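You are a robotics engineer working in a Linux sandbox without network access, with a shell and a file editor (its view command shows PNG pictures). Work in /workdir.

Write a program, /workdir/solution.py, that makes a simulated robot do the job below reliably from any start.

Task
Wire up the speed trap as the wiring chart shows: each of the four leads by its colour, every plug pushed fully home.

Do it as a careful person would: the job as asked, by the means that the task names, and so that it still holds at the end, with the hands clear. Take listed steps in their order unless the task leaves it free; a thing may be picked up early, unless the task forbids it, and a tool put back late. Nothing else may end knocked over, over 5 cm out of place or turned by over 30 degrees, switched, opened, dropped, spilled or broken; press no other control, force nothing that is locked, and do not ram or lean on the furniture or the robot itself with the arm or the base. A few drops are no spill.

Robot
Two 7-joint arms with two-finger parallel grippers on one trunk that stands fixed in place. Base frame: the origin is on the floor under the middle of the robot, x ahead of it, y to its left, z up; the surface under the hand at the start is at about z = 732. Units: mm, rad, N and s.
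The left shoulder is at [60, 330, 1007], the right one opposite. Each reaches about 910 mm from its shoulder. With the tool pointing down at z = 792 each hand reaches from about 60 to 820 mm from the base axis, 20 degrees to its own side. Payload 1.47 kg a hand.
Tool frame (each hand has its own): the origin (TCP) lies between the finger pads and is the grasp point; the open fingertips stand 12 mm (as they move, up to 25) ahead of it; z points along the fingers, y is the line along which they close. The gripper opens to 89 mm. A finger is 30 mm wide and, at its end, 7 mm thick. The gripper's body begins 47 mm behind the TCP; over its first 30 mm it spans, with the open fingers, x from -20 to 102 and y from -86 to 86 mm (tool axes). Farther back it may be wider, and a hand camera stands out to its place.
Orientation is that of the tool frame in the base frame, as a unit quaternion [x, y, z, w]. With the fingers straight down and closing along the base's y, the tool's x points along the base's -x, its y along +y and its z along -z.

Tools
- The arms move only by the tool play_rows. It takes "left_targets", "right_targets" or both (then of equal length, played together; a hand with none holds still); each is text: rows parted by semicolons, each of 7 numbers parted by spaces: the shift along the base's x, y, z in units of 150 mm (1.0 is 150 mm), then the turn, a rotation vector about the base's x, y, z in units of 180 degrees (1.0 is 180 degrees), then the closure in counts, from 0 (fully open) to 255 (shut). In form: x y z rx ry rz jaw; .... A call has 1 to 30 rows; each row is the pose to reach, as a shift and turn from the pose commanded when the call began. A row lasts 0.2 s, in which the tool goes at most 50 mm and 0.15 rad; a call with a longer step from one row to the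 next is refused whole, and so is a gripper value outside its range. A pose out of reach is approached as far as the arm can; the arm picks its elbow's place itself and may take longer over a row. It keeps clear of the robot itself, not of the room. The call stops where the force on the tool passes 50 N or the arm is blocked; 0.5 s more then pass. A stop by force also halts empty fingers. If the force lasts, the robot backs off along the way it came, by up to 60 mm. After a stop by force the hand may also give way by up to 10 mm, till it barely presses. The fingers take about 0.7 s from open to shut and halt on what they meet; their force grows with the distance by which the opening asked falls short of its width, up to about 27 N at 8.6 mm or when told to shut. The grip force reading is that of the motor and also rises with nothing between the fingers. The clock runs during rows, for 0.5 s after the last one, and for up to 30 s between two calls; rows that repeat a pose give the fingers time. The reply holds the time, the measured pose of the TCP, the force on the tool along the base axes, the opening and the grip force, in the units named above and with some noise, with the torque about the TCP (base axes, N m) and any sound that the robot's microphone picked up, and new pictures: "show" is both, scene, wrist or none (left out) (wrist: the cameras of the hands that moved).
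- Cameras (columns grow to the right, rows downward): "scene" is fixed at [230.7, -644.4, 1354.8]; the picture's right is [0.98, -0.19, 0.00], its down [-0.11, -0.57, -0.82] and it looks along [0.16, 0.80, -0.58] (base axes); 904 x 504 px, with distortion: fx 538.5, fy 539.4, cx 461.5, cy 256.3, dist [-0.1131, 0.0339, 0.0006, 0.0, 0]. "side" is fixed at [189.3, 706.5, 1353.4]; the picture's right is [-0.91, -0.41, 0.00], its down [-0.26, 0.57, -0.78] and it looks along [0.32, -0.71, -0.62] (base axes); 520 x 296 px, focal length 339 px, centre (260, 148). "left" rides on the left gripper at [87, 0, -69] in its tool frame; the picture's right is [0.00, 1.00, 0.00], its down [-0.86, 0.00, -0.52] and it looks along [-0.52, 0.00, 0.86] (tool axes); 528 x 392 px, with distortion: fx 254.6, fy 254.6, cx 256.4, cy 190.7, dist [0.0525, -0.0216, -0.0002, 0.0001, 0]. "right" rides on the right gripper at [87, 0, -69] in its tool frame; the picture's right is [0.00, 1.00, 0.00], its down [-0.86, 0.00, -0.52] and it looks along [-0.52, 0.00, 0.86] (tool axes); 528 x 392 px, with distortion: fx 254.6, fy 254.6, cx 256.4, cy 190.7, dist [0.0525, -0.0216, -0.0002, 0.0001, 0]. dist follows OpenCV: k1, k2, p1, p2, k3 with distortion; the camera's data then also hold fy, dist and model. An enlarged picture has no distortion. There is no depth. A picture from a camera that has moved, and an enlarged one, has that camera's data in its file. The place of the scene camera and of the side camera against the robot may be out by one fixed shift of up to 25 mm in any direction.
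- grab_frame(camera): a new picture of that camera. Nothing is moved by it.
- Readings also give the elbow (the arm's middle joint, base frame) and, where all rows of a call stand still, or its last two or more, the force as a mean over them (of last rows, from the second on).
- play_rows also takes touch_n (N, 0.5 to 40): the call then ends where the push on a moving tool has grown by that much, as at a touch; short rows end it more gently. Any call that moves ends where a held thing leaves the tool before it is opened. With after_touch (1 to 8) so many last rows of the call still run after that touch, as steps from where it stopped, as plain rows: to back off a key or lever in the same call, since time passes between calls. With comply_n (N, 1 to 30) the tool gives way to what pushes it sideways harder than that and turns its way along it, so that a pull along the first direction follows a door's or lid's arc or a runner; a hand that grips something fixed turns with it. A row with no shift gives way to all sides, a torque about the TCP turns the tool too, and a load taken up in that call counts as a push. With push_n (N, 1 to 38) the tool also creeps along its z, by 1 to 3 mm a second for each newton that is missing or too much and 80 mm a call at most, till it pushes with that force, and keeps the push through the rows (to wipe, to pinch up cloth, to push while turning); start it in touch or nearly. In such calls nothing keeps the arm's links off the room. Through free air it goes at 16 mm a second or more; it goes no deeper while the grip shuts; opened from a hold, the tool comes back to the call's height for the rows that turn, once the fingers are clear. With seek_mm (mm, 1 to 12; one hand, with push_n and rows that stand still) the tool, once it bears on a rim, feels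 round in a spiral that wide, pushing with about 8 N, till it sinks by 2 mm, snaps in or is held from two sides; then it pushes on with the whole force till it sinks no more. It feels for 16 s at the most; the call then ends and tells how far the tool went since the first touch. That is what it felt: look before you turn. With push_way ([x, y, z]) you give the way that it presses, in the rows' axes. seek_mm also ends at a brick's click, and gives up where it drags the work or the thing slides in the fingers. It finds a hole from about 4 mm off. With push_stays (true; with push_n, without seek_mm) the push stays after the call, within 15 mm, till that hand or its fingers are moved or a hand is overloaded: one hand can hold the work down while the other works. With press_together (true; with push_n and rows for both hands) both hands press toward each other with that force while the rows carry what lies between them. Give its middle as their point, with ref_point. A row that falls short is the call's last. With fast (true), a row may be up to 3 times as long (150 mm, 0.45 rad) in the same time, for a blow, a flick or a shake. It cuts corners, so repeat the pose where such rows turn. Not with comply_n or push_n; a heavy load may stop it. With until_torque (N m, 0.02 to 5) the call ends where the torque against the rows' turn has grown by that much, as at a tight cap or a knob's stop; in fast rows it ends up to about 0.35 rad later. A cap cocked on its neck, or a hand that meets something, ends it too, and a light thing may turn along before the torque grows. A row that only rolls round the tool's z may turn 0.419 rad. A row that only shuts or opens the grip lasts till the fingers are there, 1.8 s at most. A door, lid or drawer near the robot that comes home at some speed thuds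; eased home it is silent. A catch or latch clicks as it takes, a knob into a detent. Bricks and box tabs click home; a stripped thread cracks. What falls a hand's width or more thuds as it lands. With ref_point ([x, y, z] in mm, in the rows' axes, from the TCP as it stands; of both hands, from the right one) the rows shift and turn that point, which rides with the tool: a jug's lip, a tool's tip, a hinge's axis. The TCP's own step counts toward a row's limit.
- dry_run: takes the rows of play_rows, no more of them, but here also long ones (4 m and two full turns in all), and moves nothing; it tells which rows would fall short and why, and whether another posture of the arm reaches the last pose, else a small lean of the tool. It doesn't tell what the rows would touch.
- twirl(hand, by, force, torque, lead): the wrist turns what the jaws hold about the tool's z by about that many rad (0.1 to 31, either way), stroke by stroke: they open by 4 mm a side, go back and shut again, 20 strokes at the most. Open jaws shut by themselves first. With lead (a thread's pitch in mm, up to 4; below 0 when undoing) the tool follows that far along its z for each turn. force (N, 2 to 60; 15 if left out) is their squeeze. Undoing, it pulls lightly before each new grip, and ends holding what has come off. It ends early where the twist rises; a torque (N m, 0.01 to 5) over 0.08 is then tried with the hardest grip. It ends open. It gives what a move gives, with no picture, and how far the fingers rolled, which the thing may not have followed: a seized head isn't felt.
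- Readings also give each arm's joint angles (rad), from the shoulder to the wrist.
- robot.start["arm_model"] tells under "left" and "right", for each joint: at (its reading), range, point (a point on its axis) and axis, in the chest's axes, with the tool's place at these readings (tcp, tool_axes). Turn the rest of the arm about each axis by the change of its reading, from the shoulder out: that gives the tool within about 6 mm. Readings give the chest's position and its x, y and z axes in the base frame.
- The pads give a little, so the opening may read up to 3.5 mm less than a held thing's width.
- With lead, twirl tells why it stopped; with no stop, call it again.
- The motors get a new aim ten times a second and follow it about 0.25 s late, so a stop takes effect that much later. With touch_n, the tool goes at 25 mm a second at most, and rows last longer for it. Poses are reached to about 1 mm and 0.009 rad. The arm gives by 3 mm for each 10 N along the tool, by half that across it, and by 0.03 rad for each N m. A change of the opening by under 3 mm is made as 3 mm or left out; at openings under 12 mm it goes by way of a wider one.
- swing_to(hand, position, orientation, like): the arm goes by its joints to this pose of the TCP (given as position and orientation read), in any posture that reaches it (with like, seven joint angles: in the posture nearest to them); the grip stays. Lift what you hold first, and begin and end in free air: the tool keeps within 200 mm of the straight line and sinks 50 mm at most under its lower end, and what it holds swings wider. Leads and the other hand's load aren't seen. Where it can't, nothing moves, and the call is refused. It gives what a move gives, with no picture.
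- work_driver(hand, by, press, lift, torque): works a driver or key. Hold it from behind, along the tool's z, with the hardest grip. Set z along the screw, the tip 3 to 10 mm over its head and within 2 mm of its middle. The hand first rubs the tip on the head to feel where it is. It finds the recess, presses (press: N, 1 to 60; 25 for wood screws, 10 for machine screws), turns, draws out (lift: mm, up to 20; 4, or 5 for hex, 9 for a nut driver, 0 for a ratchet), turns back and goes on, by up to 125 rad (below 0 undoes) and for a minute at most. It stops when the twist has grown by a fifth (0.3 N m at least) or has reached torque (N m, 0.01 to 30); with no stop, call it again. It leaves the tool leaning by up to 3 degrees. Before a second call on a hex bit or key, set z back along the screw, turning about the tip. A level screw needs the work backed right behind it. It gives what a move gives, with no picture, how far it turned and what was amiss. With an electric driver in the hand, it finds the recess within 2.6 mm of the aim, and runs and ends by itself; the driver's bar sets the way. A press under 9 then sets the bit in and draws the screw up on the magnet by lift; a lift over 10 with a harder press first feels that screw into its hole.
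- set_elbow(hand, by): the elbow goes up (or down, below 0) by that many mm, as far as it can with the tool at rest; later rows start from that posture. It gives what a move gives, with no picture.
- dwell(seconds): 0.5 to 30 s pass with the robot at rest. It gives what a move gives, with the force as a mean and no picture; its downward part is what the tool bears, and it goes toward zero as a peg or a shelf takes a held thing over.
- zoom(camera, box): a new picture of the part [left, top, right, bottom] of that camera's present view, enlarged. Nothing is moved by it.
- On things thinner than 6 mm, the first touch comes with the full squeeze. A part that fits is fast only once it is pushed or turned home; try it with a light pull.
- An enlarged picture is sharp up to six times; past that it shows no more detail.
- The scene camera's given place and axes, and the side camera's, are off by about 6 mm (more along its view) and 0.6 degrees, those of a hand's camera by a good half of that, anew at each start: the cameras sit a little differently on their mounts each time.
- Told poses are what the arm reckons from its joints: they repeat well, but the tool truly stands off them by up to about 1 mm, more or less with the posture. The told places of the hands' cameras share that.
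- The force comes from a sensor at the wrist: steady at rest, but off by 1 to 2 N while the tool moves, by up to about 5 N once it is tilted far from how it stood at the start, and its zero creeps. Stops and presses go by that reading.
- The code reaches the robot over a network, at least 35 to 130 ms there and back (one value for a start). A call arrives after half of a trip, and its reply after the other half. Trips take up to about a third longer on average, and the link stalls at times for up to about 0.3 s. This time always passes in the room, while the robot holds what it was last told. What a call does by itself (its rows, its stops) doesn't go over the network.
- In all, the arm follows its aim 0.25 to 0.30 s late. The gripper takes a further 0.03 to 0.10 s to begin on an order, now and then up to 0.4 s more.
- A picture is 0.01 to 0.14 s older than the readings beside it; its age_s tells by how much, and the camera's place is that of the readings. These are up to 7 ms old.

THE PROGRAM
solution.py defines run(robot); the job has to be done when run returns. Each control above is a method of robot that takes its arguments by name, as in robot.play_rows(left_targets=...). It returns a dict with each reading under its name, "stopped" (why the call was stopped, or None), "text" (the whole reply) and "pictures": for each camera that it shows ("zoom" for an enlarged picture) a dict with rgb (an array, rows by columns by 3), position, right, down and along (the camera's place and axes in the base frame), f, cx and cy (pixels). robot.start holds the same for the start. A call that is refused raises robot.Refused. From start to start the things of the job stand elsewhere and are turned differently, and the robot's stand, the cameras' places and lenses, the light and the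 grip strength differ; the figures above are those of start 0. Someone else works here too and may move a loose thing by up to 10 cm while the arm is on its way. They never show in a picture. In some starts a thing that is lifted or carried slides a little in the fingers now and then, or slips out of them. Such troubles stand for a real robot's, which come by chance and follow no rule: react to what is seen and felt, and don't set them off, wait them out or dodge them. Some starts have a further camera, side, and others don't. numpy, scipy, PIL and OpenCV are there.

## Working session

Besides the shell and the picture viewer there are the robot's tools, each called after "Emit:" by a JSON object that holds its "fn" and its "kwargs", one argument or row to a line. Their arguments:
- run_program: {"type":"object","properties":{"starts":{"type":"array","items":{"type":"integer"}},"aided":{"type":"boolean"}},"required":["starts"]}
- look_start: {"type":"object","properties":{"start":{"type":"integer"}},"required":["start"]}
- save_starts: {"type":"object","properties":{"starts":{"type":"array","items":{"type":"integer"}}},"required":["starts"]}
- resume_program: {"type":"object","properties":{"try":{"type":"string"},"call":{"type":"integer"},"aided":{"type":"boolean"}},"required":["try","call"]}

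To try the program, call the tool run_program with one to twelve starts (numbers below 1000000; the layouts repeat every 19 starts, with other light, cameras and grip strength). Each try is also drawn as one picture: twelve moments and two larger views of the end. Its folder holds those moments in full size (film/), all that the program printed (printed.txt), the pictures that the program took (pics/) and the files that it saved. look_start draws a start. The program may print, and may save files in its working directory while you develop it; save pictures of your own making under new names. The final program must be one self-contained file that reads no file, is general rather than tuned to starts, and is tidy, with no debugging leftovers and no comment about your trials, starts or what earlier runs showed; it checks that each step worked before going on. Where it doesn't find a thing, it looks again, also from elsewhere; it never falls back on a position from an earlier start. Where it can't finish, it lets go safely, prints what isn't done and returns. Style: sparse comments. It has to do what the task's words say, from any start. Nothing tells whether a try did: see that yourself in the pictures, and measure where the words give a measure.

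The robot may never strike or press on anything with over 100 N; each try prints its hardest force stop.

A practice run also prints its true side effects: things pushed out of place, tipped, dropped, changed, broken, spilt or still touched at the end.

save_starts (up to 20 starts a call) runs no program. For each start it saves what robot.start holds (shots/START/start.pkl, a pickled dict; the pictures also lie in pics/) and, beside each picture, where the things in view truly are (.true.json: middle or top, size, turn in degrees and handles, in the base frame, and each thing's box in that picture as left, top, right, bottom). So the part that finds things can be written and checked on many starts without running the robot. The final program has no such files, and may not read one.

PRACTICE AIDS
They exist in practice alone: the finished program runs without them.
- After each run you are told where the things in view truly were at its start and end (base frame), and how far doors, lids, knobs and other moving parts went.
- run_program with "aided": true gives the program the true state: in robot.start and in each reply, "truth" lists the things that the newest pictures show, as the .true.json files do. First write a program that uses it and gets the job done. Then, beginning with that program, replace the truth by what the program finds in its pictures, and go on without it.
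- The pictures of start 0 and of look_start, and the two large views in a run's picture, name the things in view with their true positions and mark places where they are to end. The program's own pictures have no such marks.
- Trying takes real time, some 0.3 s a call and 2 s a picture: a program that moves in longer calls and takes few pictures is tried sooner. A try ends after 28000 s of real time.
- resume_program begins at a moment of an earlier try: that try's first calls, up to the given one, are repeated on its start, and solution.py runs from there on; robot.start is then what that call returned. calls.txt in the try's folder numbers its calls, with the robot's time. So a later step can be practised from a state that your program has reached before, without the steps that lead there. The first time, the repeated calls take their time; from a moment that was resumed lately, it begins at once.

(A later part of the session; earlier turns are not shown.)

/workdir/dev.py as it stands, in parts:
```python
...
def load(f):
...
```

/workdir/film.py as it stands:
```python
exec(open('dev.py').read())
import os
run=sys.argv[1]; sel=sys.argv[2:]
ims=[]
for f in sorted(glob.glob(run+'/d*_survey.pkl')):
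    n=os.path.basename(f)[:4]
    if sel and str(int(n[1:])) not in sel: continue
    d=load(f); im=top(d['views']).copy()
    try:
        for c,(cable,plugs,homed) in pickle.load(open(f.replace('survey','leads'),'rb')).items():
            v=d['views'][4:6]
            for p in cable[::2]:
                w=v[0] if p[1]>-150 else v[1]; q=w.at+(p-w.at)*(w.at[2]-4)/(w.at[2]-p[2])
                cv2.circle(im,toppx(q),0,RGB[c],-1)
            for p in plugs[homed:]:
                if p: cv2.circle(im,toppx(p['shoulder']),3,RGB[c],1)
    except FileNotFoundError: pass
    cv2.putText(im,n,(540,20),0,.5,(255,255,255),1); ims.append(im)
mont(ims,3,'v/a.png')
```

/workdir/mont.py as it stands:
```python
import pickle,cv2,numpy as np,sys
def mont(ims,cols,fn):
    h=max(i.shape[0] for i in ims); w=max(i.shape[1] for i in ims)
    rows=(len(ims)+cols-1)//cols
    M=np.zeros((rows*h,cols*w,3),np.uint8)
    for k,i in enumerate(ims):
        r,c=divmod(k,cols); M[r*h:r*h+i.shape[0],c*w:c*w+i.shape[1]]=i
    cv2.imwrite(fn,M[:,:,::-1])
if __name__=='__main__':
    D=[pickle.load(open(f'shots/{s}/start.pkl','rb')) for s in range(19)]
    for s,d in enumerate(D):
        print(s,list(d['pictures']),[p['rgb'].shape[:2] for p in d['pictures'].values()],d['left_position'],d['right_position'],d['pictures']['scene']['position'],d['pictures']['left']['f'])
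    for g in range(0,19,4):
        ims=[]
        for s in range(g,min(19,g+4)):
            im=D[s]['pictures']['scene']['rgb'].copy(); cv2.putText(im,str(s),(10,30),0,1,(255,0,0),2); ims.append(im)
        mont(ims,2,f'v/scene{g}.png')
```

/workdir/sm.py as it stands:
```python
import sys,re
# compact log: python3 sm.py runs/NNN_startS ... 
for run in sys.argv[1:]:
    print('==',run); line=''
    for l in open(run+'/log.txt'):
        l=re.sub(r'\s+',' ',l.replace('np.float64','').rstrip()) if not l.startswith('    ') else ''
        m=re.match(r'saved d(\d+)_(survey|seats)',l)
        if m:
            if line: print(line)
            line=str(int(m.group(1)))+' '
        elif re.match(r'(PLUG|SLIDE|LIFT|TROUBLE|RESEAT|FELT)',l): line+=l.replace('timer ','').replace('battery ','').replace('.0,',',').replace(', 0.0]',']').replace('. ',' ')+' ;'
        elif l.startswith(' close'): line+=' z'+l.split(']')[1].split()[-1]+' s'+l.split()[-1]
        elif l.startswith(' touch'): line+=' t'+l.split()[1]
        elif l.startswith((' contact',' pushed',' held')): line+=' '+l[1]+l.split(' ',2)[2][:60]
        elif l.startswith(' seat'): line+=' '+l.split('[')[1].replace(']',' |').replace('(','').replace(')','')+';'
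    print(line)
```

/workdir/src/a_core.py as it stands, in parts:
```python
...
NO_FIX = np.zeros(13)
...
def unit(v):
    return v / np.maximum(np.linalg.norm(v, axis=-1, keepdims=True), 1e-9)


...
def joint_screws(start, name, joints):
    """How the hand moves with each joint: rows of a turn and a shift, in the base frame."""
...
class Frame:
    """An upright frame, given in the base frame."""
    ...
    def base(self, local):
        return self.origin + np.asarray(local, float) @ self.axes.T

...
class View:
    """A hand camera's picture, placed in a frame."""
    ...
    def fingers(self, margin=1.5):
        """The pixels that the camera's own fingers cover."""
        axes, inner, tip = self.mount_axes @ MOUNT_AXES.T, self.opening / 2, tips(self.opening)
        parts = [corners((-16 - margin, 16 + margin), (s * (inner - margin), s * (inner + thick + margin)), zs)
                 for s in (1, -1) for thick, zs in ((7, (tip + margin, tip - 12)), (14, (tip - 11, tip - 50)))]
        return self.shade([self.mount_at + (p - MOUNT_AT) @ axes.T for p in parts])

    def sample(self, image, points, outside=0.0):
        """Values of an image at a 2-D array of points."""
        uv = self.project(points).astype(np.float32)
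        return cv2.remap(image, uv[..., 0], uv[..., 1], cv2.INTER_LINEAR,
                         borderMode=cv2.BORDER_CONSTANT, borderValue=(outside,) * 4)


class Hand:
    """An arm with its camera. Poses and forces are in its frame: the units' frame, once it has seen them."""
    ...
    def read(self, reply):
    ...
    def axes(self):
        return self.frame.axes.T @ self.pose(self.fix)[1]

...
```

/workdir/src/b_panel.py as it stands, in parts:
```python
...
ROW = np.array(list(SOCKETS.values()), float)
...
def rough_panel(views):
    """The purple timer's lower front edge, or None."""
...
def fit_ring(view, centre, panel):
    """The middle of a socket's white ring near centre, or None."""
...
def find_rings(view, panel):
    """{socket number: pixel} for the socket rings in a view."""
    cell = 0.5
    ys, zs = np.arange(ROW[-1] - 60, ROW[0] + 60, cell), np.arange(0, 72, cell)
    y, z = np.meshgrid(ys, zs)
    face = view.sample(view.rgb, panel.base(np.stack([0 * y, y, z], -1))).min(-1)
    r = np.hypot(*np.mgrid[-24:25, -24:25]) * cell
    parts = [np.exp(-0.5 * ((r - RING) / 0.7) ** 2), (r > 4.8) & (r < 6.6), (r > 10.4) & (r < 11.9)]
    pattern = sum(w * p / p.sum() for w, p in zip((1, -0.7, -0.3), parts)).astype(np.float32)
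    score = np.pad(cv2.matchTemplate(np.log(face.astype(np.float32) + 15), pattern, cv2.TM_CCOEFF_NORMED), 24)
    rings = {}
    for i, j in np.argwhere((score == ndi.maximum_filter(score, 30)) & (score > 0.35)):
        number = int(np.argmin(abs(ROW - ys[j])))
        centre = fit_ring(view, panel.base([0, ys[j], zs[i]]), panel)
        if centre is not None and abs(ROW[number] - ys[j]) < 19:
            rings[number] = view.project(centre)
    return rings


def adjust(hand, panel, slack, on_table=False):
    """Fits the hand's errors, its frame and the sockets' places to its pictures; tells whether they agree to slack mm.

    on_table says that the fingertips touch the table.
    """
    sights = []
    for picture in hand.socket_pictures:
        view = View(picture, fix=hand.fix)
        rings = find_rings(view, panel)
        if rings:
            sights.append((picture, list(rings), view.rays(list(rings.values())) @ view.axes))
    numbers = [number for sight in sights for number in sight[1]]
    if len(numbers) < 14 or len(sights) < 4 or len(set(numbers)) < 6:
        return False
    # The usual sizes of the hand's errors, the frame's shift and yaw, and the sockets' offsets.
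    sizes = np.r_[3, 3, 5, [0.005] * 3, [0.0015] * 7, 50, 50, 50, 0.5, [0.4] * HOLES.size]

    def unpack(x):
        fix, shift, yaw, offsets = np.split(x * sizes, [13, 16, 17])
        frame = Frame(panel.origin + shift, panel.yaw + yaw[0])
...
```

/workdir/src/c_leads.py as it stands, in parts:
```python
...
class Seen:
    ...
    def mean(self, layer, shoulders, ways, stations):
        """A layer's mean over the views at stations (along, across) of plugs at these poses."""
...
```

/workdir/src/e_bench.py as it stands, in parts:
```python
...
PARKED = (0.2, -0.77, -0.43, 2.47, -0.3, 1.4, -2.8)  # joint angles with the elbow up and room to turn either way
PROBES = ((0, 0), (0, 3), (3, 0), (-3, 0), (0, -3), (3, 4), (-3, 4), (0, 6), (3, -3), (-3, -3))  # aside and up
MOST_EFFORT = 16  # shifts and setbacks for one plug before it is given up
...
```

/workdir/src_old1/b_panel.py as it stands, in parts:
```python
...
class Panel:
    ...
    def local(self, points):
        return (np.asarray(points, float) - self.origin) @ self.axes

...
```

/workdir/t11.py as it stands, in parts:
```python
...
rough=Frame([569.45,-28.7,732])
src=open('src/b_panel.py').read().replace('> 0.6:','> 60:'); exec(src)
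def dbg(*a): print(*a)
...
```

```bash
cd /workdir && cat > st.py <<'EOF'
import sys,re,glob,numpy as np
np.set_printoptions(precision=2,suppress=True,linewidth=160)
num=lambda s:[float(x) for x in re.findall(r'-?\d+\.?\d*(?:e-?\d+)?',s.replace('float64',''))]
for b in sys.argv[1:]:
    P=[];T=[];A=[];S=[];nc=0;npl=0;F=[];J=[];CL=[]
    for f in glob.glob(f'runs/{b}_*/log.txt'):
        for l in open(f):
            if l.startswith('  pushed') and 'snap' in l: P.append(num(l)[:4])
            if l.startswith('  contact'): nc+=1
            if l.startswith('PLUG'): npl+=1
            if l.startswith('  touch') and '[' in l: T.append(num(l)[0])
            if l.startswith('adjust'): A.append(num(l)[-1]); J.append(num(l))
            if l.startswith('  seat'): S.append(num(l.split('[')[1])[0])
            if l.startswith('FELT'): F.append(num(l.split(']')[1])[0])
            if l.startswith('  close'): CL.append(num(l)[:3]+num(l)[5:6]+num(l)[-1:])
    P=np.array(P);CL=np.array(CL)
    print(b,'plugs',npl,'contacts',nc,'snap pos mean',P.mean(0),'sd',P.std(0),'max|yz|',abs(P[:,1:3]).max(0))
    print('  resid med/max',np.median(A).round(2),np.max(A).round(2),'felt sd',np.std(F).round(2),'seat',np.min(S),np.max(S),'close sd',CL.std(0),'min score',CL[:,-1].min())
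EOF
python3 st.py 021 024; grep -h -B1 "TROUBLE" runs/024_*/log.txt | cut -c1-200; python3 sm.py runs/022_* | grep -E "RESEAT|short|go home|caught" | cut -c1-260 | head -20
```

```text
021 plugs 97 contacts 102 snap pos mean [  0.78   0.04   0.04 -13.82] sd [0.81 0.59 0.64 1.24] max|yz| [1.6 2. ]
  resid med/max 0.12 0.4 felt sd 0.7 seat -1.2 0.7 close sd [0.8  0.86 1.   0.69 0.09] min score 0.7
024 plugs 96 contacts 96 snap pos mean [  0.84  -0.2   -0.01 -13.57] sd [0.74 0.32 0.46 1.05] max|yz| [0.8 1.9]
  resid med/max 0.06 0.12 felt sd 0.55 seat -1.1 0.4 close sd [0.57 0.75 0.89 0.76 0.1 ] min score 0.78
    l [-209.6   66.9  180. ] off [ 0.2  0.3 -0.4] 0.003 w 0.0 20.9 F [-0.10103169 -0.39974066 -0.2       ] j7 -2.548  t 580.1 
TROUBLE the cable is caught
--
    l [-126.9   71.7  180. ] off [-0.3  0.1  0.1] 0.0 w 0.0 20.0 F [-0.49984089  0.10079229 -0.3       ] j7 -2.686  t 592.5 
TROUBLE the cable is caught
--
    l [-117.9   66.6  180. ] off [   0.6    0.2 -104.8] 0.003 w 20.4 0.1 F [ 2.40237423  1.49619453 -1.        ] j7 -1.527 stopped in row 6 (left hand): the force on the tool changed by as much as was
TROUBLE hooked [ 2.4  1.5 -1. ]
--
    l [-107.7   72.7  180. ] off [  1.    0.1 -78. ] 0.003 w 26.4 0.1 F [ 1.00126661  0.79841417 -0.9       ] j7 -1.548 stopped in row 7 (left hand): the force on the tool changed by as much as was as
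TROUBLE hooked [ 1.   0.8 -0.9]
7 PLUG POWER right ; z6.5 s1.1 t0.3 c[-8.7 -0. -0.2] p[-5.5 0.4 0. ] 0.01TROUBLE INJECT short ;
33 PLUG STOP left ; z6.3 s1.0 t0.1 c[-14. 0.3 0.3] p[-6.2 0. -0.7] 0.01TROUBLE INJECT short ;
38 PLUG START left ; z7. s1.0 t0.3 c[-13. 0.5 -0.1] p[-4.5 0.3 -1.1] 0.01 p[ 0.6 0.3 -1. ] [-14. 0. 1.] snap 0.5, 0.7 | 2.0; 0.5, 0.1 | 2.0; 6.5, 0.1 | 2.0; 0.4, 0.5 | 2.0; -0.1, -0.5 | 2.0; -0.3, -0.4 | 2.0; -0.1, -0.2 | 2.0; -0.1, 0.2 | 2.0;RESEAT STOP 6.526
18 PLUG trap COIL right ; z6.6 s1.0 t0.0 c[-8.6 0.1 0. ] p[-4.4 -0.1 0.3] 0.02TROUBLE INJECT short ;
22 PLUG trap COIL right ; z6.2 s1.0 t0.2 c[-8.9 -0.3 -0.4] p[-5.1 0.1 0.1] 0.02TROUBLE INJECT short ;
44 SLIDE START left 8 0 [-210 65 28.] [[20, -20]] ; t-0.4TROUBLE the cable is caught ;
7 PLUG POWER right ; z6.4 s1.13 t0.3 c[-7.8 0.7 0.1] p[-4.6 0.7 0.4] 0.01TROUBLE INJECT short ;
11 PLUG POWER left ; z6.9 s0.98 t0.1 c[-8.6 0.4 0.5] p[-4.8 0.3 0.7] 0.01TROUBLE INJECT short ;
17 SLIDE COIL left 30 0 [-36 -25 28.] [[-92, 34], [-72, 19]] ; t-0.4TROUBLE the cable is caught ;
34 PLUG START left ; z6.6 s1.0 t0.3 c[-13.7 -0.2 1. ] p[-4.4 0.2 -0.9] 0.01 p[ 0.8 0.5 -0.5] [-14. 1. 3.] snap -0.3, 0.3 | 2.0; 5.7, -1.0 | 2.0; -0.4, 0.3 | 2.0; -0.2, 0.5 | 2.0; -0.2, 0.5 | 2.0; -0.5, 0.8 | 2.0; -0.1, 0.4 | 2.0; -0.1, 0.7 | 2.0;RESEAT POWER 5
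10 PLUG OUT left ; z6.7 s1.13 t0.3 c[-8.4 0.1 -0.4] p[-4. 0.1 0.1] 0.01TROUBLE INJECT short ;
40 PLUG START left ; z7. s1.0 t0.2 c[-13.1 -0.4 1.1] p[-4.6 0.4 -0.5] 0.01TROUBLE INJECT short ; 4.8, -0.7 | 2.0; -0.2, 0.0 | 2.0; -0.4, 0.6 | 2.0; 4.9, 0.5 | 2.0; -0.1, 0.5 | 2.0; -0.5, 0.5 | 2.0; -0.2, 0.0 | 2.0; -0.1, 0.2 | 2.0;RESEAT OUT 4.838709677419355 
34 PLUG START left ; z6.1 s1.0 t0.3 c[-15.5 0.5 1.5] p[-15.3 0.2 1. ] 0.01 c[-15.2 0.6 4.2] p[-15. 0.4 3.2] 0.01 c[-15.2 2.9 0.5] p[-15.2 2.6 -0.7] 0.01 c[-15.4 -2.7 1.1] p[-15.1 -3.2 0.3] 0.01 c[-13.6 0.3 -2.8] p[-8.2 -0.4 -2.8] 0.01 p[ 3.2 -0.3 -2.7] [-26. 1
3 PLUG OUT left ; z7.2 s1.03 t-0.0 c[-8.8 -0.2 0.7] p[-3.6 -0.4 0.2] 0.01TROUBLE INJECT short ;
```

```bash
cd /workdir && f=$(grep -l "TROUBLE hooked" runs/024_*/log.txt); echo $f; grep -B9 -A5 "TROUBLE hooked" $f | cut -c1-175 | head -26; python3 sm.py $(dirname $f) | cut -c1-150 | sed -n 3,14p
```

```text
runs/024_start90584/log.txt
  touch 0.5 [ 0.2  0.1 -0.9]
    l [-117.4  124.9   26. ] off [-0.1  0.  -0.5] 0.002 w 19.6 0.1 F [0.20015823 0.09968291 0.1       ] j7 -1.724  t 654.7 
    l [-117.5  124.9   25.5] off [-0.  -0.1  0.1] 0.01 w 12.3 27.9 F [-0.29999962  0.00047545  0.1       ] j7 -1.707  t 656.3 
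  held 12.3 0
    l [-117.5  124.8   85. ] off [-0.   0.3 -0.1] 0.002 w 12.3 28.1 F [-0.10015836 -0.09984139 -0.5       ] j7 -1.641  t 659.3 
    l [-117.6   66.8   85. ] off [ 0.8  0.2 -0.5] 0.006 w 12.3 28.2 F [ 2.10300854  1.89666947 -1.3       ] j7 -1.524  t 662.2 
    l [-117.6   66.8   25.5] off [-0.4 -0.4  0.9] 0.0 w 12.3 27.5 F [0.40126736 0.79936506 0.2       ] j7 -1.566  t 665.3 
    l [-118.    66.4   26.4] off [0.1 0.2 0. ] 0.002 w 20.0 0.0 F [0.40095039 0.59936532 0.4       ] j7 -1.566  t 666.9 
    l [-117.9   66.6  180. ] off [   0.6    0.2 -104.8] 0.003 w 20.4 0.1 F [ 2.40237423  1.49619453 -1.        ] j7 -1.527 stopped in row 6 (left hand): the force on the tool 
TROUBLE hooked [ 2.4  1.5 -1. ]
    l [-107.2   73.1   45.2] off [-0.9 -0.9  0.4] 0.003 w 20.8 0.2 F [ 0.19920733 -0.50031634  0.5       ] j7 -1.58  t 672.0 
    l [-108.    72.3   45.6] off [ 0.3  0.4 -1.1] 0.002 w 26.8 0.1 F [-0.3999995   0.00063393 -0.2       ] j7 -1.58  t 673.4 
    l [-107.7   72.7  180. ] off [  1.    0.1 -78. ] 0.003 w 26.4 0.1 F [ 1.00126661  0.79841417 -0.9       ] j7 -1.548 stopped in row 7 (left hand): the force on the tool cha
TROUBLE hooked [ 1.   0.8 -0.9]
    l [-97.4  80.3  72. ] off [-1.3 -0.1  0.5] 0.002 w 26.8 0.1 F [-0.39984101  0.10063381  0.1       ] j7 -1.592  t 678.7 
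    l [-98.8  80.2  72.5] off [-0.1  0.1 -0.3] 0.002 w 32.8 0.1 F [-0.49999937  0.00079241  0.2       ] j7 -1.592  t 679.9 
    l [-98.9  80.3 180. ] off [-0.2 -0.1  0.4] 0.0 w 32.8 0.0 F [ 0.09968291 -0.20015823 -0.1       ] j7 -1.56  t 684.8 
    l [-194.5    7.7  288.1] off [ 0.3 -0.3 -0.9] 0.006 w 88.8 0.1 F [-0.69936519  0.40110888  0.3       ] j7 -2.379  t 687.7 
    r [-194.5 -307.7  288.1] off [ 0.2 -0.2 -0.4] 0.005 w 88.8 0.2 F [ 0.19985064 -0.10029816 -0.4       ] j7 -2.578  t 687.7 
2 PLUG OUT left ; z6.7 s1.12 t0.4 c[-8.8 0.3 1.2] p[-3.6 -0.3 0.8] 0.01 p[ 1.3 -0.6 0.8] [-16. 1. 3.] snap
5 SLIDE POWER left 30 0 [-63 -60 28.] [[-86, 24], [-65, 37]] ; t-0.1
6 PLUG POWER right ; z7. s1.3 t0.2 c[-7.8 -0.5 -0.6] p[-5.4 -0.2 -0.2] 0.02 p[ 1.3 -0.5 -0. ] [-12. 0. -0.] snap
9 PLUG trap COIL right ; z5.3 s1.0 t0.2 c[-7.8 0.1 -0.4] p[-4. -0. -0.4] 0.01 p[ 1.3 0.1 -0.2] [-14. -1. 1.] snap
12 PLUG COIL left ; z6.2 s1.0 t0.3 c[-8.5 -0.2 0. ] p[-4.4 -0.3 0.1] 0.01 p[ 0.6 -0.4 0.3] [-13. 1. 2.] snap
15 PLUG trap GATE A right ; z5.8 s1.0 t0.0 c[-12.2 -0.4 0.1] p[-4.9 0.1 -0.4] 0.01 p[ 0.6 0. -0.4] [-13. -0. 1.] snap
18 PLUG trap GATE B right ; z5.6 s1.0 t0.2 c[-13.6 -0.4 0.4] p[-5.4 0.2 -0.8] 0.01 p[-0.1 0. -0.6] [-14. 1. 1.] snap
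21 PLUG STOP left ; z6.9 s1.0 t0.3 c[-13. 0.1 0.5] p[-5.4 -0.5 -0.3] 0.01 p[ 0. -0.5 -0.2] [-12. 0. 2.] snap
24 SLIDE START left 11 0 [-128 75 28.] [[-0, -75]] ; t-0.2TROUBLE the cable is caught ;
25 SLIDE START left 15 0 [-126 57 28.] [[-0, -75]] ; t-0.2
26 LIFT START left 17 20.0 [-118 125 26.] [[-0, -58, -1.0]] ; t0.5 h12.3 0TROUBLE hooked [ 2.4 1.5 -1 ] ;TROUBLE hooked [ 1 0.8 -0.9] ;
27 SLIDE START left 8 0 [-154 32 28.] [[-0, -42]] ; t-0.1
```

```bash
cd /workdir && python3 film.py runs/024_start90584 24 26 27 28; python3 sm.py runs/024_start90584 | cut -c1-150 | tail -3
```

```text
26 LIFT START left 17 20.0 [-118 125 26.] [[-0, -58, -1.0]] ; t0.5 h12.3 0TROUBLE hooked [ 2.4 1.5 -1 ] ;TROUBLE hooked [ 1 0.8 -0.9] ;
27 SLIDE START left 8 0 [-154 32 28.] [[-0, -42]] ; t-0.1
28 PLUG START left ; z6.2 s1.0 t0.4 c[-12.9 -0.5 0.5] p[-4.7 -0.5 -0.7] 0.01 p[ 0.4 -0.4 -0.4] [-13. 1. 3.] snap -0.4, -1.0 | 2.0; 0.3, -1.3 | 2.0; -0
```

View /workdir/v/a.png

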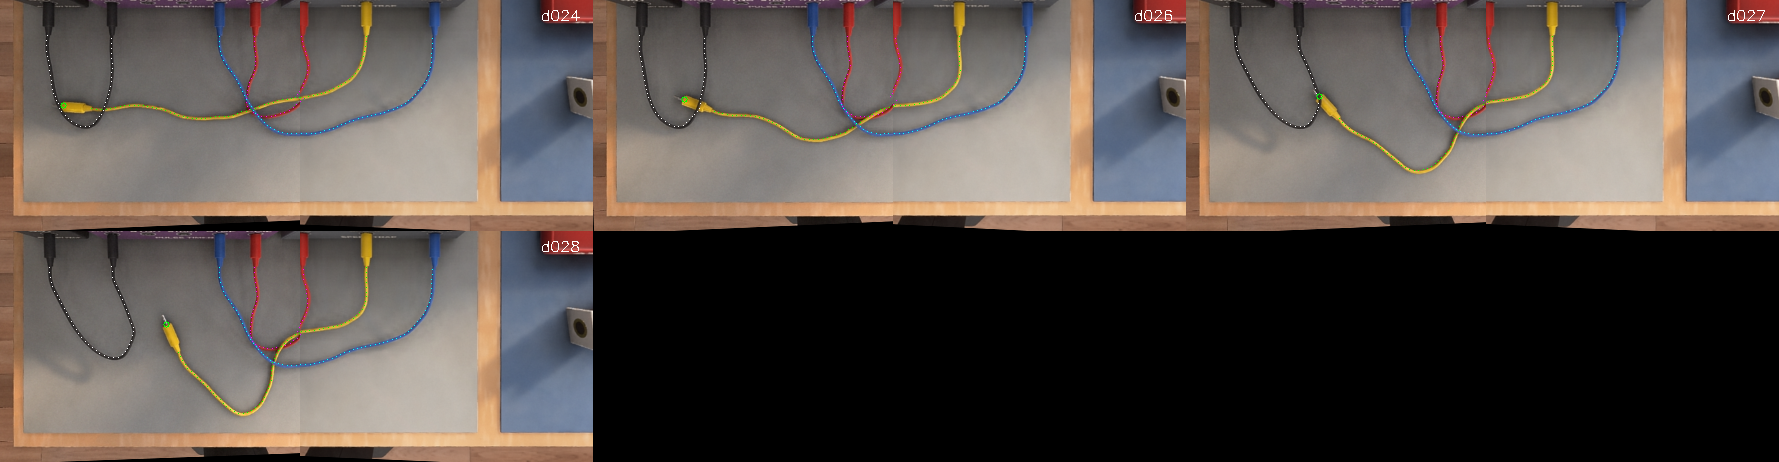

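```bash
cd /workdir && cat > t14.py <<'EOF'
exec(open('dev.py').read())
import json
from PIL import Image
ims=[]
for run in sorted(glob.glob('runs/02[124]_*')):
    fr=[l for l in open(run+'/log.txt') if l.startswith('adjust')]
    def pic(f):
        d=json.load(open(f[:-4]+'.json')); d['rgb']=np.array(Image.open(f).convert('RGB')); d['screws']=np.zeros((7,6)); return View(d)
    L=[pic(f) for f in sorted(glob.glob(run+'/pics/*_left.png'))[:7]]; R=[pic(f) for f in sorted(glob.glob(run+'/pics/*_right.png'))[:7]]
    P=rough_panel([L[0],R[0]])
    y,z=np.meshgrid(np.arange(140,-310,-2.),np.arange(340,60,-2.)); pts=P.base(np.stack([0*y+315,y,z],-1))
    st=[]
    for v in (R[2],R[1],R[4],L[4],L[2],L[1]):
        im=v.sample(v.rgb.astype(np.float32),pts,np.nan); im[v.sample(v.fingers(6).astype(np.float32),pts,1)>0]=np.nan; st.append(im)
    out=st[0]
    for s in st[1:]: out=np.where(np.isnan(out),s,out)
    im=np.nan_to_num(out).astype(np.uint8).copy(); cv2.putText(im,run.split('start')[1],(2,12),0,.4,(255,0,0),1); ims.append(im)
mont(ims,8,'v/a.png')
EOF
python3 t14.py
```

```text
(no output)
```

View /workdir/v/a.png

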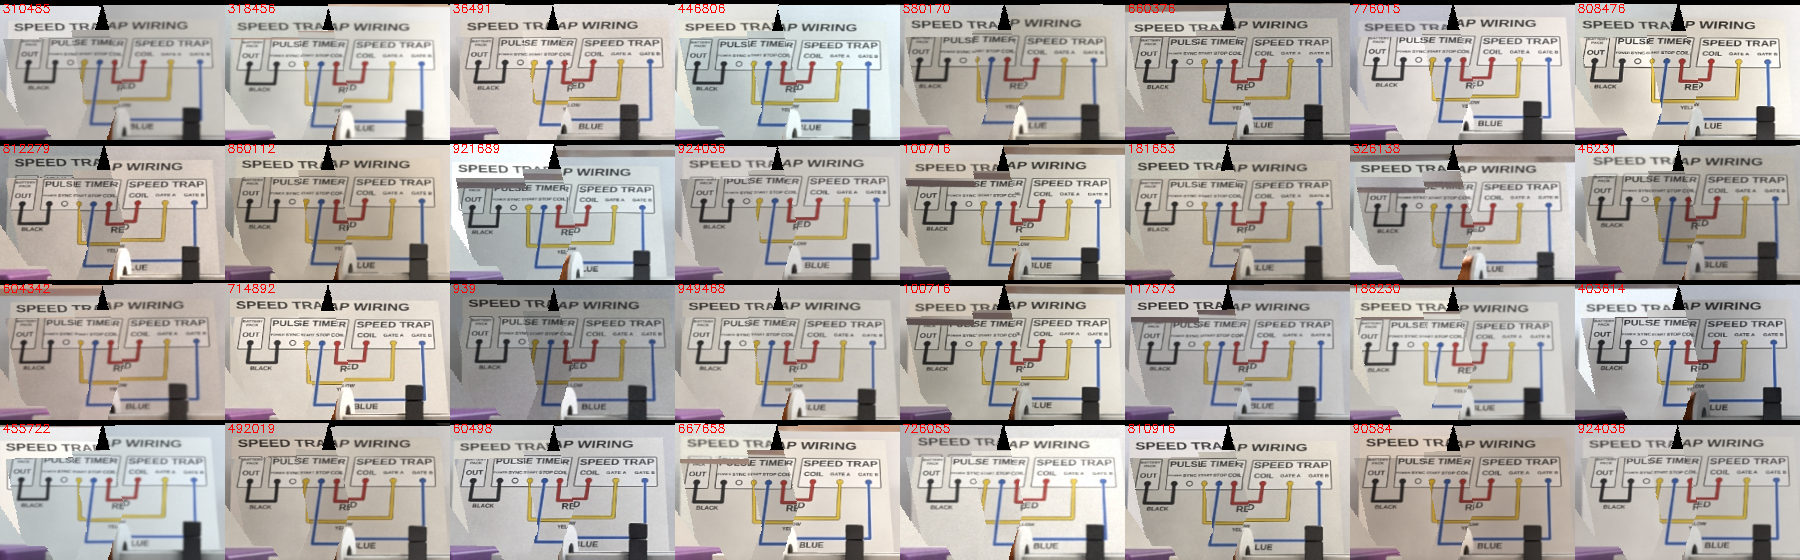

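Emit:
{"fn": "save_starts", "kwargs": {
  "starts": [101,257,413,569,725,881,1037,2193,3349,4505,15661,26817,37973,49129,150285,261441,372597,483753,594909,996065]
}}

```text
shots/101: start.pkl, pics/000_scene.true.json, pics/000_right.true.json, pics/000_left.true.json, pics/000_side.true.json
shots/257: start.pkl, pics/000_scene.true.json, pics/000_right.true.json, pics/000_left.true.json, pics/000_side.true.json
shots/413: start.pkl, pics/000_scene.true.json, pics/000_right.true.json, pics/000_left.true.json, pics/000_side.true.json
shots/569: start.pkl, pics/000_scene.true.json, pics/000_right.true.json, pics/000_left.true.json, pics/000_side.true.json
shots/725: start.pkl, pics/000_scene.true.json, pics/000_right.true.json, pics/000_left.true.json, pics/000_side.true.json
shots/881: start.pkl, pics/000_scene.true.json, pics/000_right.true.json, pics/000_left.true.json, pics/000_side.true.json
shots/1037: start.pkl, pics/000_scene.true.json, pics/000_right.true.json, pics/000_left.true.json, pics/000_side.true.json
shots/2193: start.pkl, pics/000_scene.true.json, pics/000_right.true.json, pics/000_left.true.json, pics/000_side.true.json
shots/3349: start.pkl, pics/000_scene.true.json, pics/000_right.true.json, pics/000_left.true.json, pics/000_side.true.json
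shots/4505: start.pkl, pics/000_scene.true.json, pics/000_right.true.json, pics/000_left.true.json, pics/000_side.true.json
shots/15661: start.pkl, pics/000_scene.true.json, pics/000_right.true.json, pics/000_left.true.json, pics/000_side.true.json
shots/26817: start.pkl, pics/000_scene.true.json, pics/000_right.true.json, pics/000_left.true.json, pics/000_side.true.json
shots/37973: start.pkl, pics/000_scene.true.json, pics/000_right.true.json, pics/000_left.true.json, pics/000_side.true.json
shots/49129: start.pkl, pics/000_scene.true.json, pics/000_right.true.json, pics/000_left.true.json, pics/000_side.true.json
shots/150285: start.pkl, pics/000_scene.true.json, pics/000_right.true.json, pics/000_left.true.json, pics/000_side.true.json
shots/261441: start.pkl, pics/000_scene.true.json, pics/000_right.true.json, pics/000_left.true.json, pics/000_side.true.json
shots/372597: start.pkl, pics/000_scene.true.json, pics/000_right.true.json, pics/000_left.true.json, pics/000_side.true.json
shots/483753: start.pkl, pics/000_scene.true.json, pics/000_right.true.json, pics/000_left.true.json, pics/000_side.true.json
shots/594909: start.pkl, pics/000_scene.true.json, pics/000_right.true.json, pics/000_left.true.json, pics/000_side.true.json
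shots/996065: start.pkl, pics/000_scene.true.json, pics/000_right.true.json, pics/000_left.true.json, pics/000_side.true.json
```

Emit:
{"fn": "save_starts", "kwargs": {
  "starts": [50,61,72,83,94,105,116,127,138,149,160,171,182,193,204,215,226,237,248,259]
}}

```text
shots/50: start.pkl, pics/000_scene.true.json, pics/000_right.true.json, pics/000_left.true.json, pics/000_side.true.json
shots/61: start.pkl, pics/000_scene.true.json, pics/000_right.true.json, pics/000_left.true.json, pics/000_side.true.json
shots/72: start.pkl, pics/000_scene.true.json, pics/000_right.true.json, pics/000_left.true.json, pics/000_side.true.json
shots/83: start.pkl, pics/000_scene.true.json, pics/000_right.true.json, pics/000_left.true.json, pics/000_side.true.json
shots/94: start.pkl, pics/000_scene.true.json, pics/000_right.true.json, pics/000_left.true.json, pics/000_side.true.json
shots/105: start.pkl, pics/000_scene.true.json, pics/000_right.true.json, pics/000_left.true.json, pics/000_side.true.json
shots/116: start.pkl, pics/000_scene.true.json, pics/000_right.true.json, pics/000_left.true.json, pics/000_side.true.json
shots/127: start.pkl, pics/000_scene.true.json, pics/000_right.true.json, pics/000_left.true.json, pics/000_side.true.json
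shots/138: start.pkl, pics/000_scene.true.json, pics/000_right.true.json, pics/000_left.true.json, pics/000_side.true.json
shots/149: start.pkl, pics/000_scene.true.json, pics/000_right.true.json, pics/000_left.true.json, pics/000_side.true.json
shots/160: start.pkl, pics/000_scene.true.json, pics/000_right.true.json, pics/000_left.true.json, pics/000_side.true.json
shots/171: start.pkl, pics/000_scene.true.json, pics/000_right.true.json, pics/000_left.true.json, pics/000_side.true.json
shots/182: start.pkl, pics/000_scene.true.json, pics/000_right.true.json, pics/000_left.true.json, pics/000_side.true.json
shots/193: start.pkl, pics/000_scene.true.json, pics/000_right.true.json, pics/000_left.true.json, pics/000_side.true.json
shots/204: start.pkl, pics/000_scene.true.json, pics/000_right.true.json, pics/000_left.true.json, pics/000_side.true.json
shots/215: start.pkl, pics/000_scene.true.json, pics/000_right.true.json, pics/000_left.true.json, pics/000_side.true.json
shots/226: start.pkl, pics/000_scene.true.json, pics/000_right.true.json, pics/000_left.true.json, pics/000_side.true.json
shots/237: start.pkl, pics/000_scene.true.json, pics/000_right.true.json, pics/000_left.true.json, pics/000_side.true.json
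shots/248: start.pkl, pics/000_scene.true.json, pics/000_right.true.json, pics/000_left.true.json, pics/000_side.true.json
shots/259: start.pkl, pics/000_scene.true.json, pics/000_right.true.json, pics/000_left.true.json, pics/000_side.true.json
```

```bash
cd /workdir && cat > t15.py <<'EOF'
exec(open('dev.py').read())
np.set_printoptions(precision=1,suppress=True,linewidth=160)
rows=[];B=[];Fs=set();bright=[]
for f in sorted(glob.glob('shots/*/start.pkl')):
    st=pickle.load(open(f,'rb'))
    class Rb: start=st
    H=[Hand(Rb,n) for n in('left','right')]
    P=rough_panel([View(h.lens) for h in H]); n=int(f.split('/')[1])
    B+=[h.bias for h in H]; Fs|={(h.lens['f'],h.lens['rgb'].shape) for h in H}
    bright.append((round(float(np.mean([h.lens['rgb'].mean() for h in H]))),n))
    if P is None: print('none',n); continue
    rows.append((P.origin[0]-round((P.origin[0]-470)/50)*50-470,P.origin[1]-round((P.origin[1]-72)/50)*50-72,np.degrees(P.yaw),n))
r=np.array(rows); print(len(r),r[:,:3].min(0),r[:,:3].max(0)); print('bias',np.min(B,0),np.max(B,0),Fs); print(sorted(bright)[:5],sorted(bright)[-5:])
print([int(x[3]) for x in r if abs(x[:2]).max()>6 or abs(x[2])>1.5])
EOF
python3 t15.py
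```

```text
59 [ -8.4 -18.5  -2. ] [ 6.4 13.4  2. ]
bias [-1.4 -1.3 -0.6] [1.7 1.5 1. ] {(254.6, (392, 528, 3))}
[(104, 215), (107, 105), (107, 26817), (108, 14), (109, 204)] [(144, 150285), (145, 996065), (146, 182), (146, 257), (151, 248)]
[11, 116, 13, 14, 2, 215, 2193, 413, 49129, 61, 72, 83]
```

```bash
cd /workdir && python3 - <<'EOF'
p='src/b_panel.py'
s=open(p).read()
def rep(a,b):
    global s
    assert s.count(a)==1,(a,s.count(a))
    s=s.replace(a,b)
rep('''    """{socket number: pixel} for the socket rings in a view."""''','''    """The middles of the socket rings in a view, placed on the units' face."""''')
rep(s[s.index('    rings = {}\n    for i, j in np.argwhere'):s.index('def adjust(')],'''    peaks = np.argwhere((score == ndi.maximum_filter(score, 30)) & (score > 0.35))
    rings = [fit_ring(view, panel.base([0, ys[j], zs[i]]), panel) for i, j in peaks]
    return np.reshape([ring for ring in rings if ring is not None], (-1, 3))


def name_rings(views, panel):
    """For each view that shows sockets: its picture, their numbers and the rays to them in the camera's axes."""
    rings = [find_rings(view, panel) for view in views]
    shifts = np.arange(-60, 61)
    misses = abs(panel.local(np.vstack(rings))[:, 1, None, None] - shifts[:, None] - ROW).min(-1)
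    row = ROW + shifts[np.exp(-(misses / 6) ** 2).sum(0).argmax()]
    sights = []
    for view, middles in zip(views, rings):
        near, numbers = np.nonzero(abs(panel.local(middles)[:, 1, None] - row) < 15)
        if len(near):
            sights.append((view.picture, numbers, unit((middles[near] - view.at) @ view.axes)))
    return sights


''')
rep(s[s.index('    sights = []\n    for picture in hand.socket_pictures'):s.index('    numbers = [number for sight')],'''    sights = name_rings([View(picture, fix=hand.fix) for picture in hand.socket_pictures], panel)
''')
open(p,'w').write(s)
p='src/e_bench.py'
s=open(p).read()
rep("PROBES = ((0, 0), (0, 3), (3, 0), (-3, 0), (0, -3), (3, 4), (-3, 4), (0, 6), (3, -3), (-3, -3))","PROBES = ((0, 0), (0, -3), (0, 3), (3, 0), (-3, 0), (0, -6), (3, -3), (-3, -3), (3, 4), (-3, 4))")
open(p,'w').write(s)
EOF
cat > t13.py <<'EOF'
exec(open('dev.py').read())
def dbg(*a): print(*a)
out,_=pickle.load(open('runs/023_start100716/calib.pkl','rb'))
st=pickle.load(open(sorted(glob.glob('shots/*/start.pkl'))[0],'rb'))
class Rb: start=st
h=Hand(Rb,'right')
def dbg(*a): print(a[1],round(a[-1],2),end=' ')
for dx,dy,yaw in ((0,0,0),(8,-25,.035),(-9,30,-.035),(12,42,0),(-12,-42,.05),(20,10,0)):
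    h.fix=NO_FIX
    h.socket_pictures=[{**o[2],'screws':joint_screws(st,'right',o[3])} for o in out[:6]]
    t=time.process_time(); print(adjust(h,Frame([569.45+dx,-28.7+dy,732],yaw),.35),round(time.process_time()-t,1),h.frame.origin.round(1),round(h.frame.yaw,4))
h.socket_pictures=[{**p,'rgb':p['rgb']*0+90} for p in h.socket_pictures]; print(adjust(h,Frame([569.45,-28.7,732]),.35))
EOF
python3 t13.py
```

```text
38 0.11 True 1.3 [569.7 -27.4 732.1] 0.0025
28 0.09 True 1.8 [569.7 -27.3 733. ] 0.0034
20 0.05 True 1.7 [570.6 -27.7 733. ] 0.0028
34 0.11 True 1.7 [569.7 -27.2 732.6] 0.0028
16 0.08 True 1.4 [569.2 -27.4 734.3] 0.0032
20 0.07 True 1.3 [569.5 -26.6 734.3] 0.0058
False
```

```bash
cd /workdir && cat > final.sh <<'EOF'
#!/bin/bash
cd /workdir; cat src/[a-z]_*.py | grep -v "#DBG" > solution.py; python3 -m py_compile solution.py
EOF
chmod +x final.sh && ./final.sh && wc -l solution.py && grep -n -i "dbg\|pickle\|open(" solution.py; python3 -m pyflakes solution.py 2>&1 | head; awk 'length>120{print FILENAME": "FNR": "length}' solution.py; grep -n "#" solution.py | cut -c1-150; python3 - <<'EOF'
import ast,re
src=open('/workdir/solution.py').read(); t=ast.parse(src)
names=set()
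for n in ast.walk(t):
    if isinstance(n,(ast.FunctionDef,ast.ClassDef)): names.add(n.name)
    if isinstance(n,ast.Name) and isinstance(n.ctx,ast.Store): names.add(n.id)
    if isinstance(n,ast.Attribute) and isinstance(n.ctx,ast.Store): names.add(n.attr)
    if isinstance(n,ast.arg): names.add(n.arg)
print([x for x in names if len(re.findall(r'\b'+x+r'\b',src))<2])
for f in ast.walk(t):
    if isinstance(f,ast.FunctionDef):
        st={n.id for n in ast.walk(f) if isinstance(n,ast.Name) and isinstance(n.ctx,ast.Store)}|{a.arg for a in f.args.args}
        ld={n.id for n in ast.walk(f) if isinstance(n,ast.Name) and isinstance(n.ctx,ast.Load)}
        if st-ld-{'_','self'}: print(f.name,st-ld-{'_','self'})
EOF
```

```text
1451 solution.py
python3.13: No module named pyflakes
solution.py: 656: 121
solution.py: 712: 121
solution.py: 799: 124
solution.py: 961: 124
solution.py: 1012: 124
20:# The hand camera in the tool frame, as built.
24:GIVE = np.array([0.42, 0.3, 0.25])  # how far the arm yields to a push, in mm/N
25:# A hand's errors: a shift and a turn of its camera, in the camera's axes, and those of the seven joint readings.
318:# The units' frame has its origin on the table under the timer's middle socket, x into the units
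319:# and y along their row.
326:TOUCHING = 25.2  # the TCP's height where the fingertips meet the table
423:    # The usual sizes of the hand's errors, the frame's shift and yaw, and the sockets' offsets.
475:BODY, RADIUS, TAIL = 28.0, 6.0, 38.0  # lengths count back from the plug's shoulder
478:# The units as boxes in their frame: x from, x to, y from, y to, top.
609:        layer = "dark" if plug.colour == "black" else plug.colour  # shadows blur the black score's edges
756:            surplus = max(surplus, -45)  # a trace skips the loop where a cable crosses itself
805:GRIP_BACK = 23.0  # from the TCP to the held plug's shoulder
806:GRIP_DEPTH = 19.5  # from the TCP to the held plug's axis
809:KEEP_IN = (-255, -5, -465, 200)  # where on the table a lead may be slid to
815:SPAN = (230.0, 715.0)  # how near to its shoulder and how far from it a hand can work on the table
817:# A way to move a plug to a better place: lifted, or (with no opening) slid under the shut fingertips.
992:            # What the plug sweeps sideways is shoved on a little further and left there.
1021:# From the short loops outward, so that no loose plug ends up under a finished lead.
1024:HOVER = 165.0  # TCP height at which the fingers clear the units
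1026:SNAG = 5.0  # a push of so many newtons on a hand that moves through the air means that a cable is caught
1027:HELD = np.array([GRIP_BACK, 0, -GRIP_DEPTH])  # from the TCP to the shoulder of a plug held toward its socket
1028:PARKED = (0.2, -0.77, -0.43, 2.47, -0.3, 1.4, -2.8)  # joint angles with the elbow up and room to turn either way
1029:PROBES = ((0, 0), (0, -3), (0, 3), (3, 0), (-3, 0), (0, -6), (3, -3), (-3, -3), (3, 4), (-3, 4))  # aside and up
1030:MOST_EFFORT = 16  # shifts and setbacks for one plug before it is given up
1031:# Camera places for a survey: how far back from the units, and how far out to the side.
1229:        rim = hand.sockets[socket] - HELD - PIN[COLOUR_OF[socket]] * X + UP  # a push makes the hand sag
[]
```

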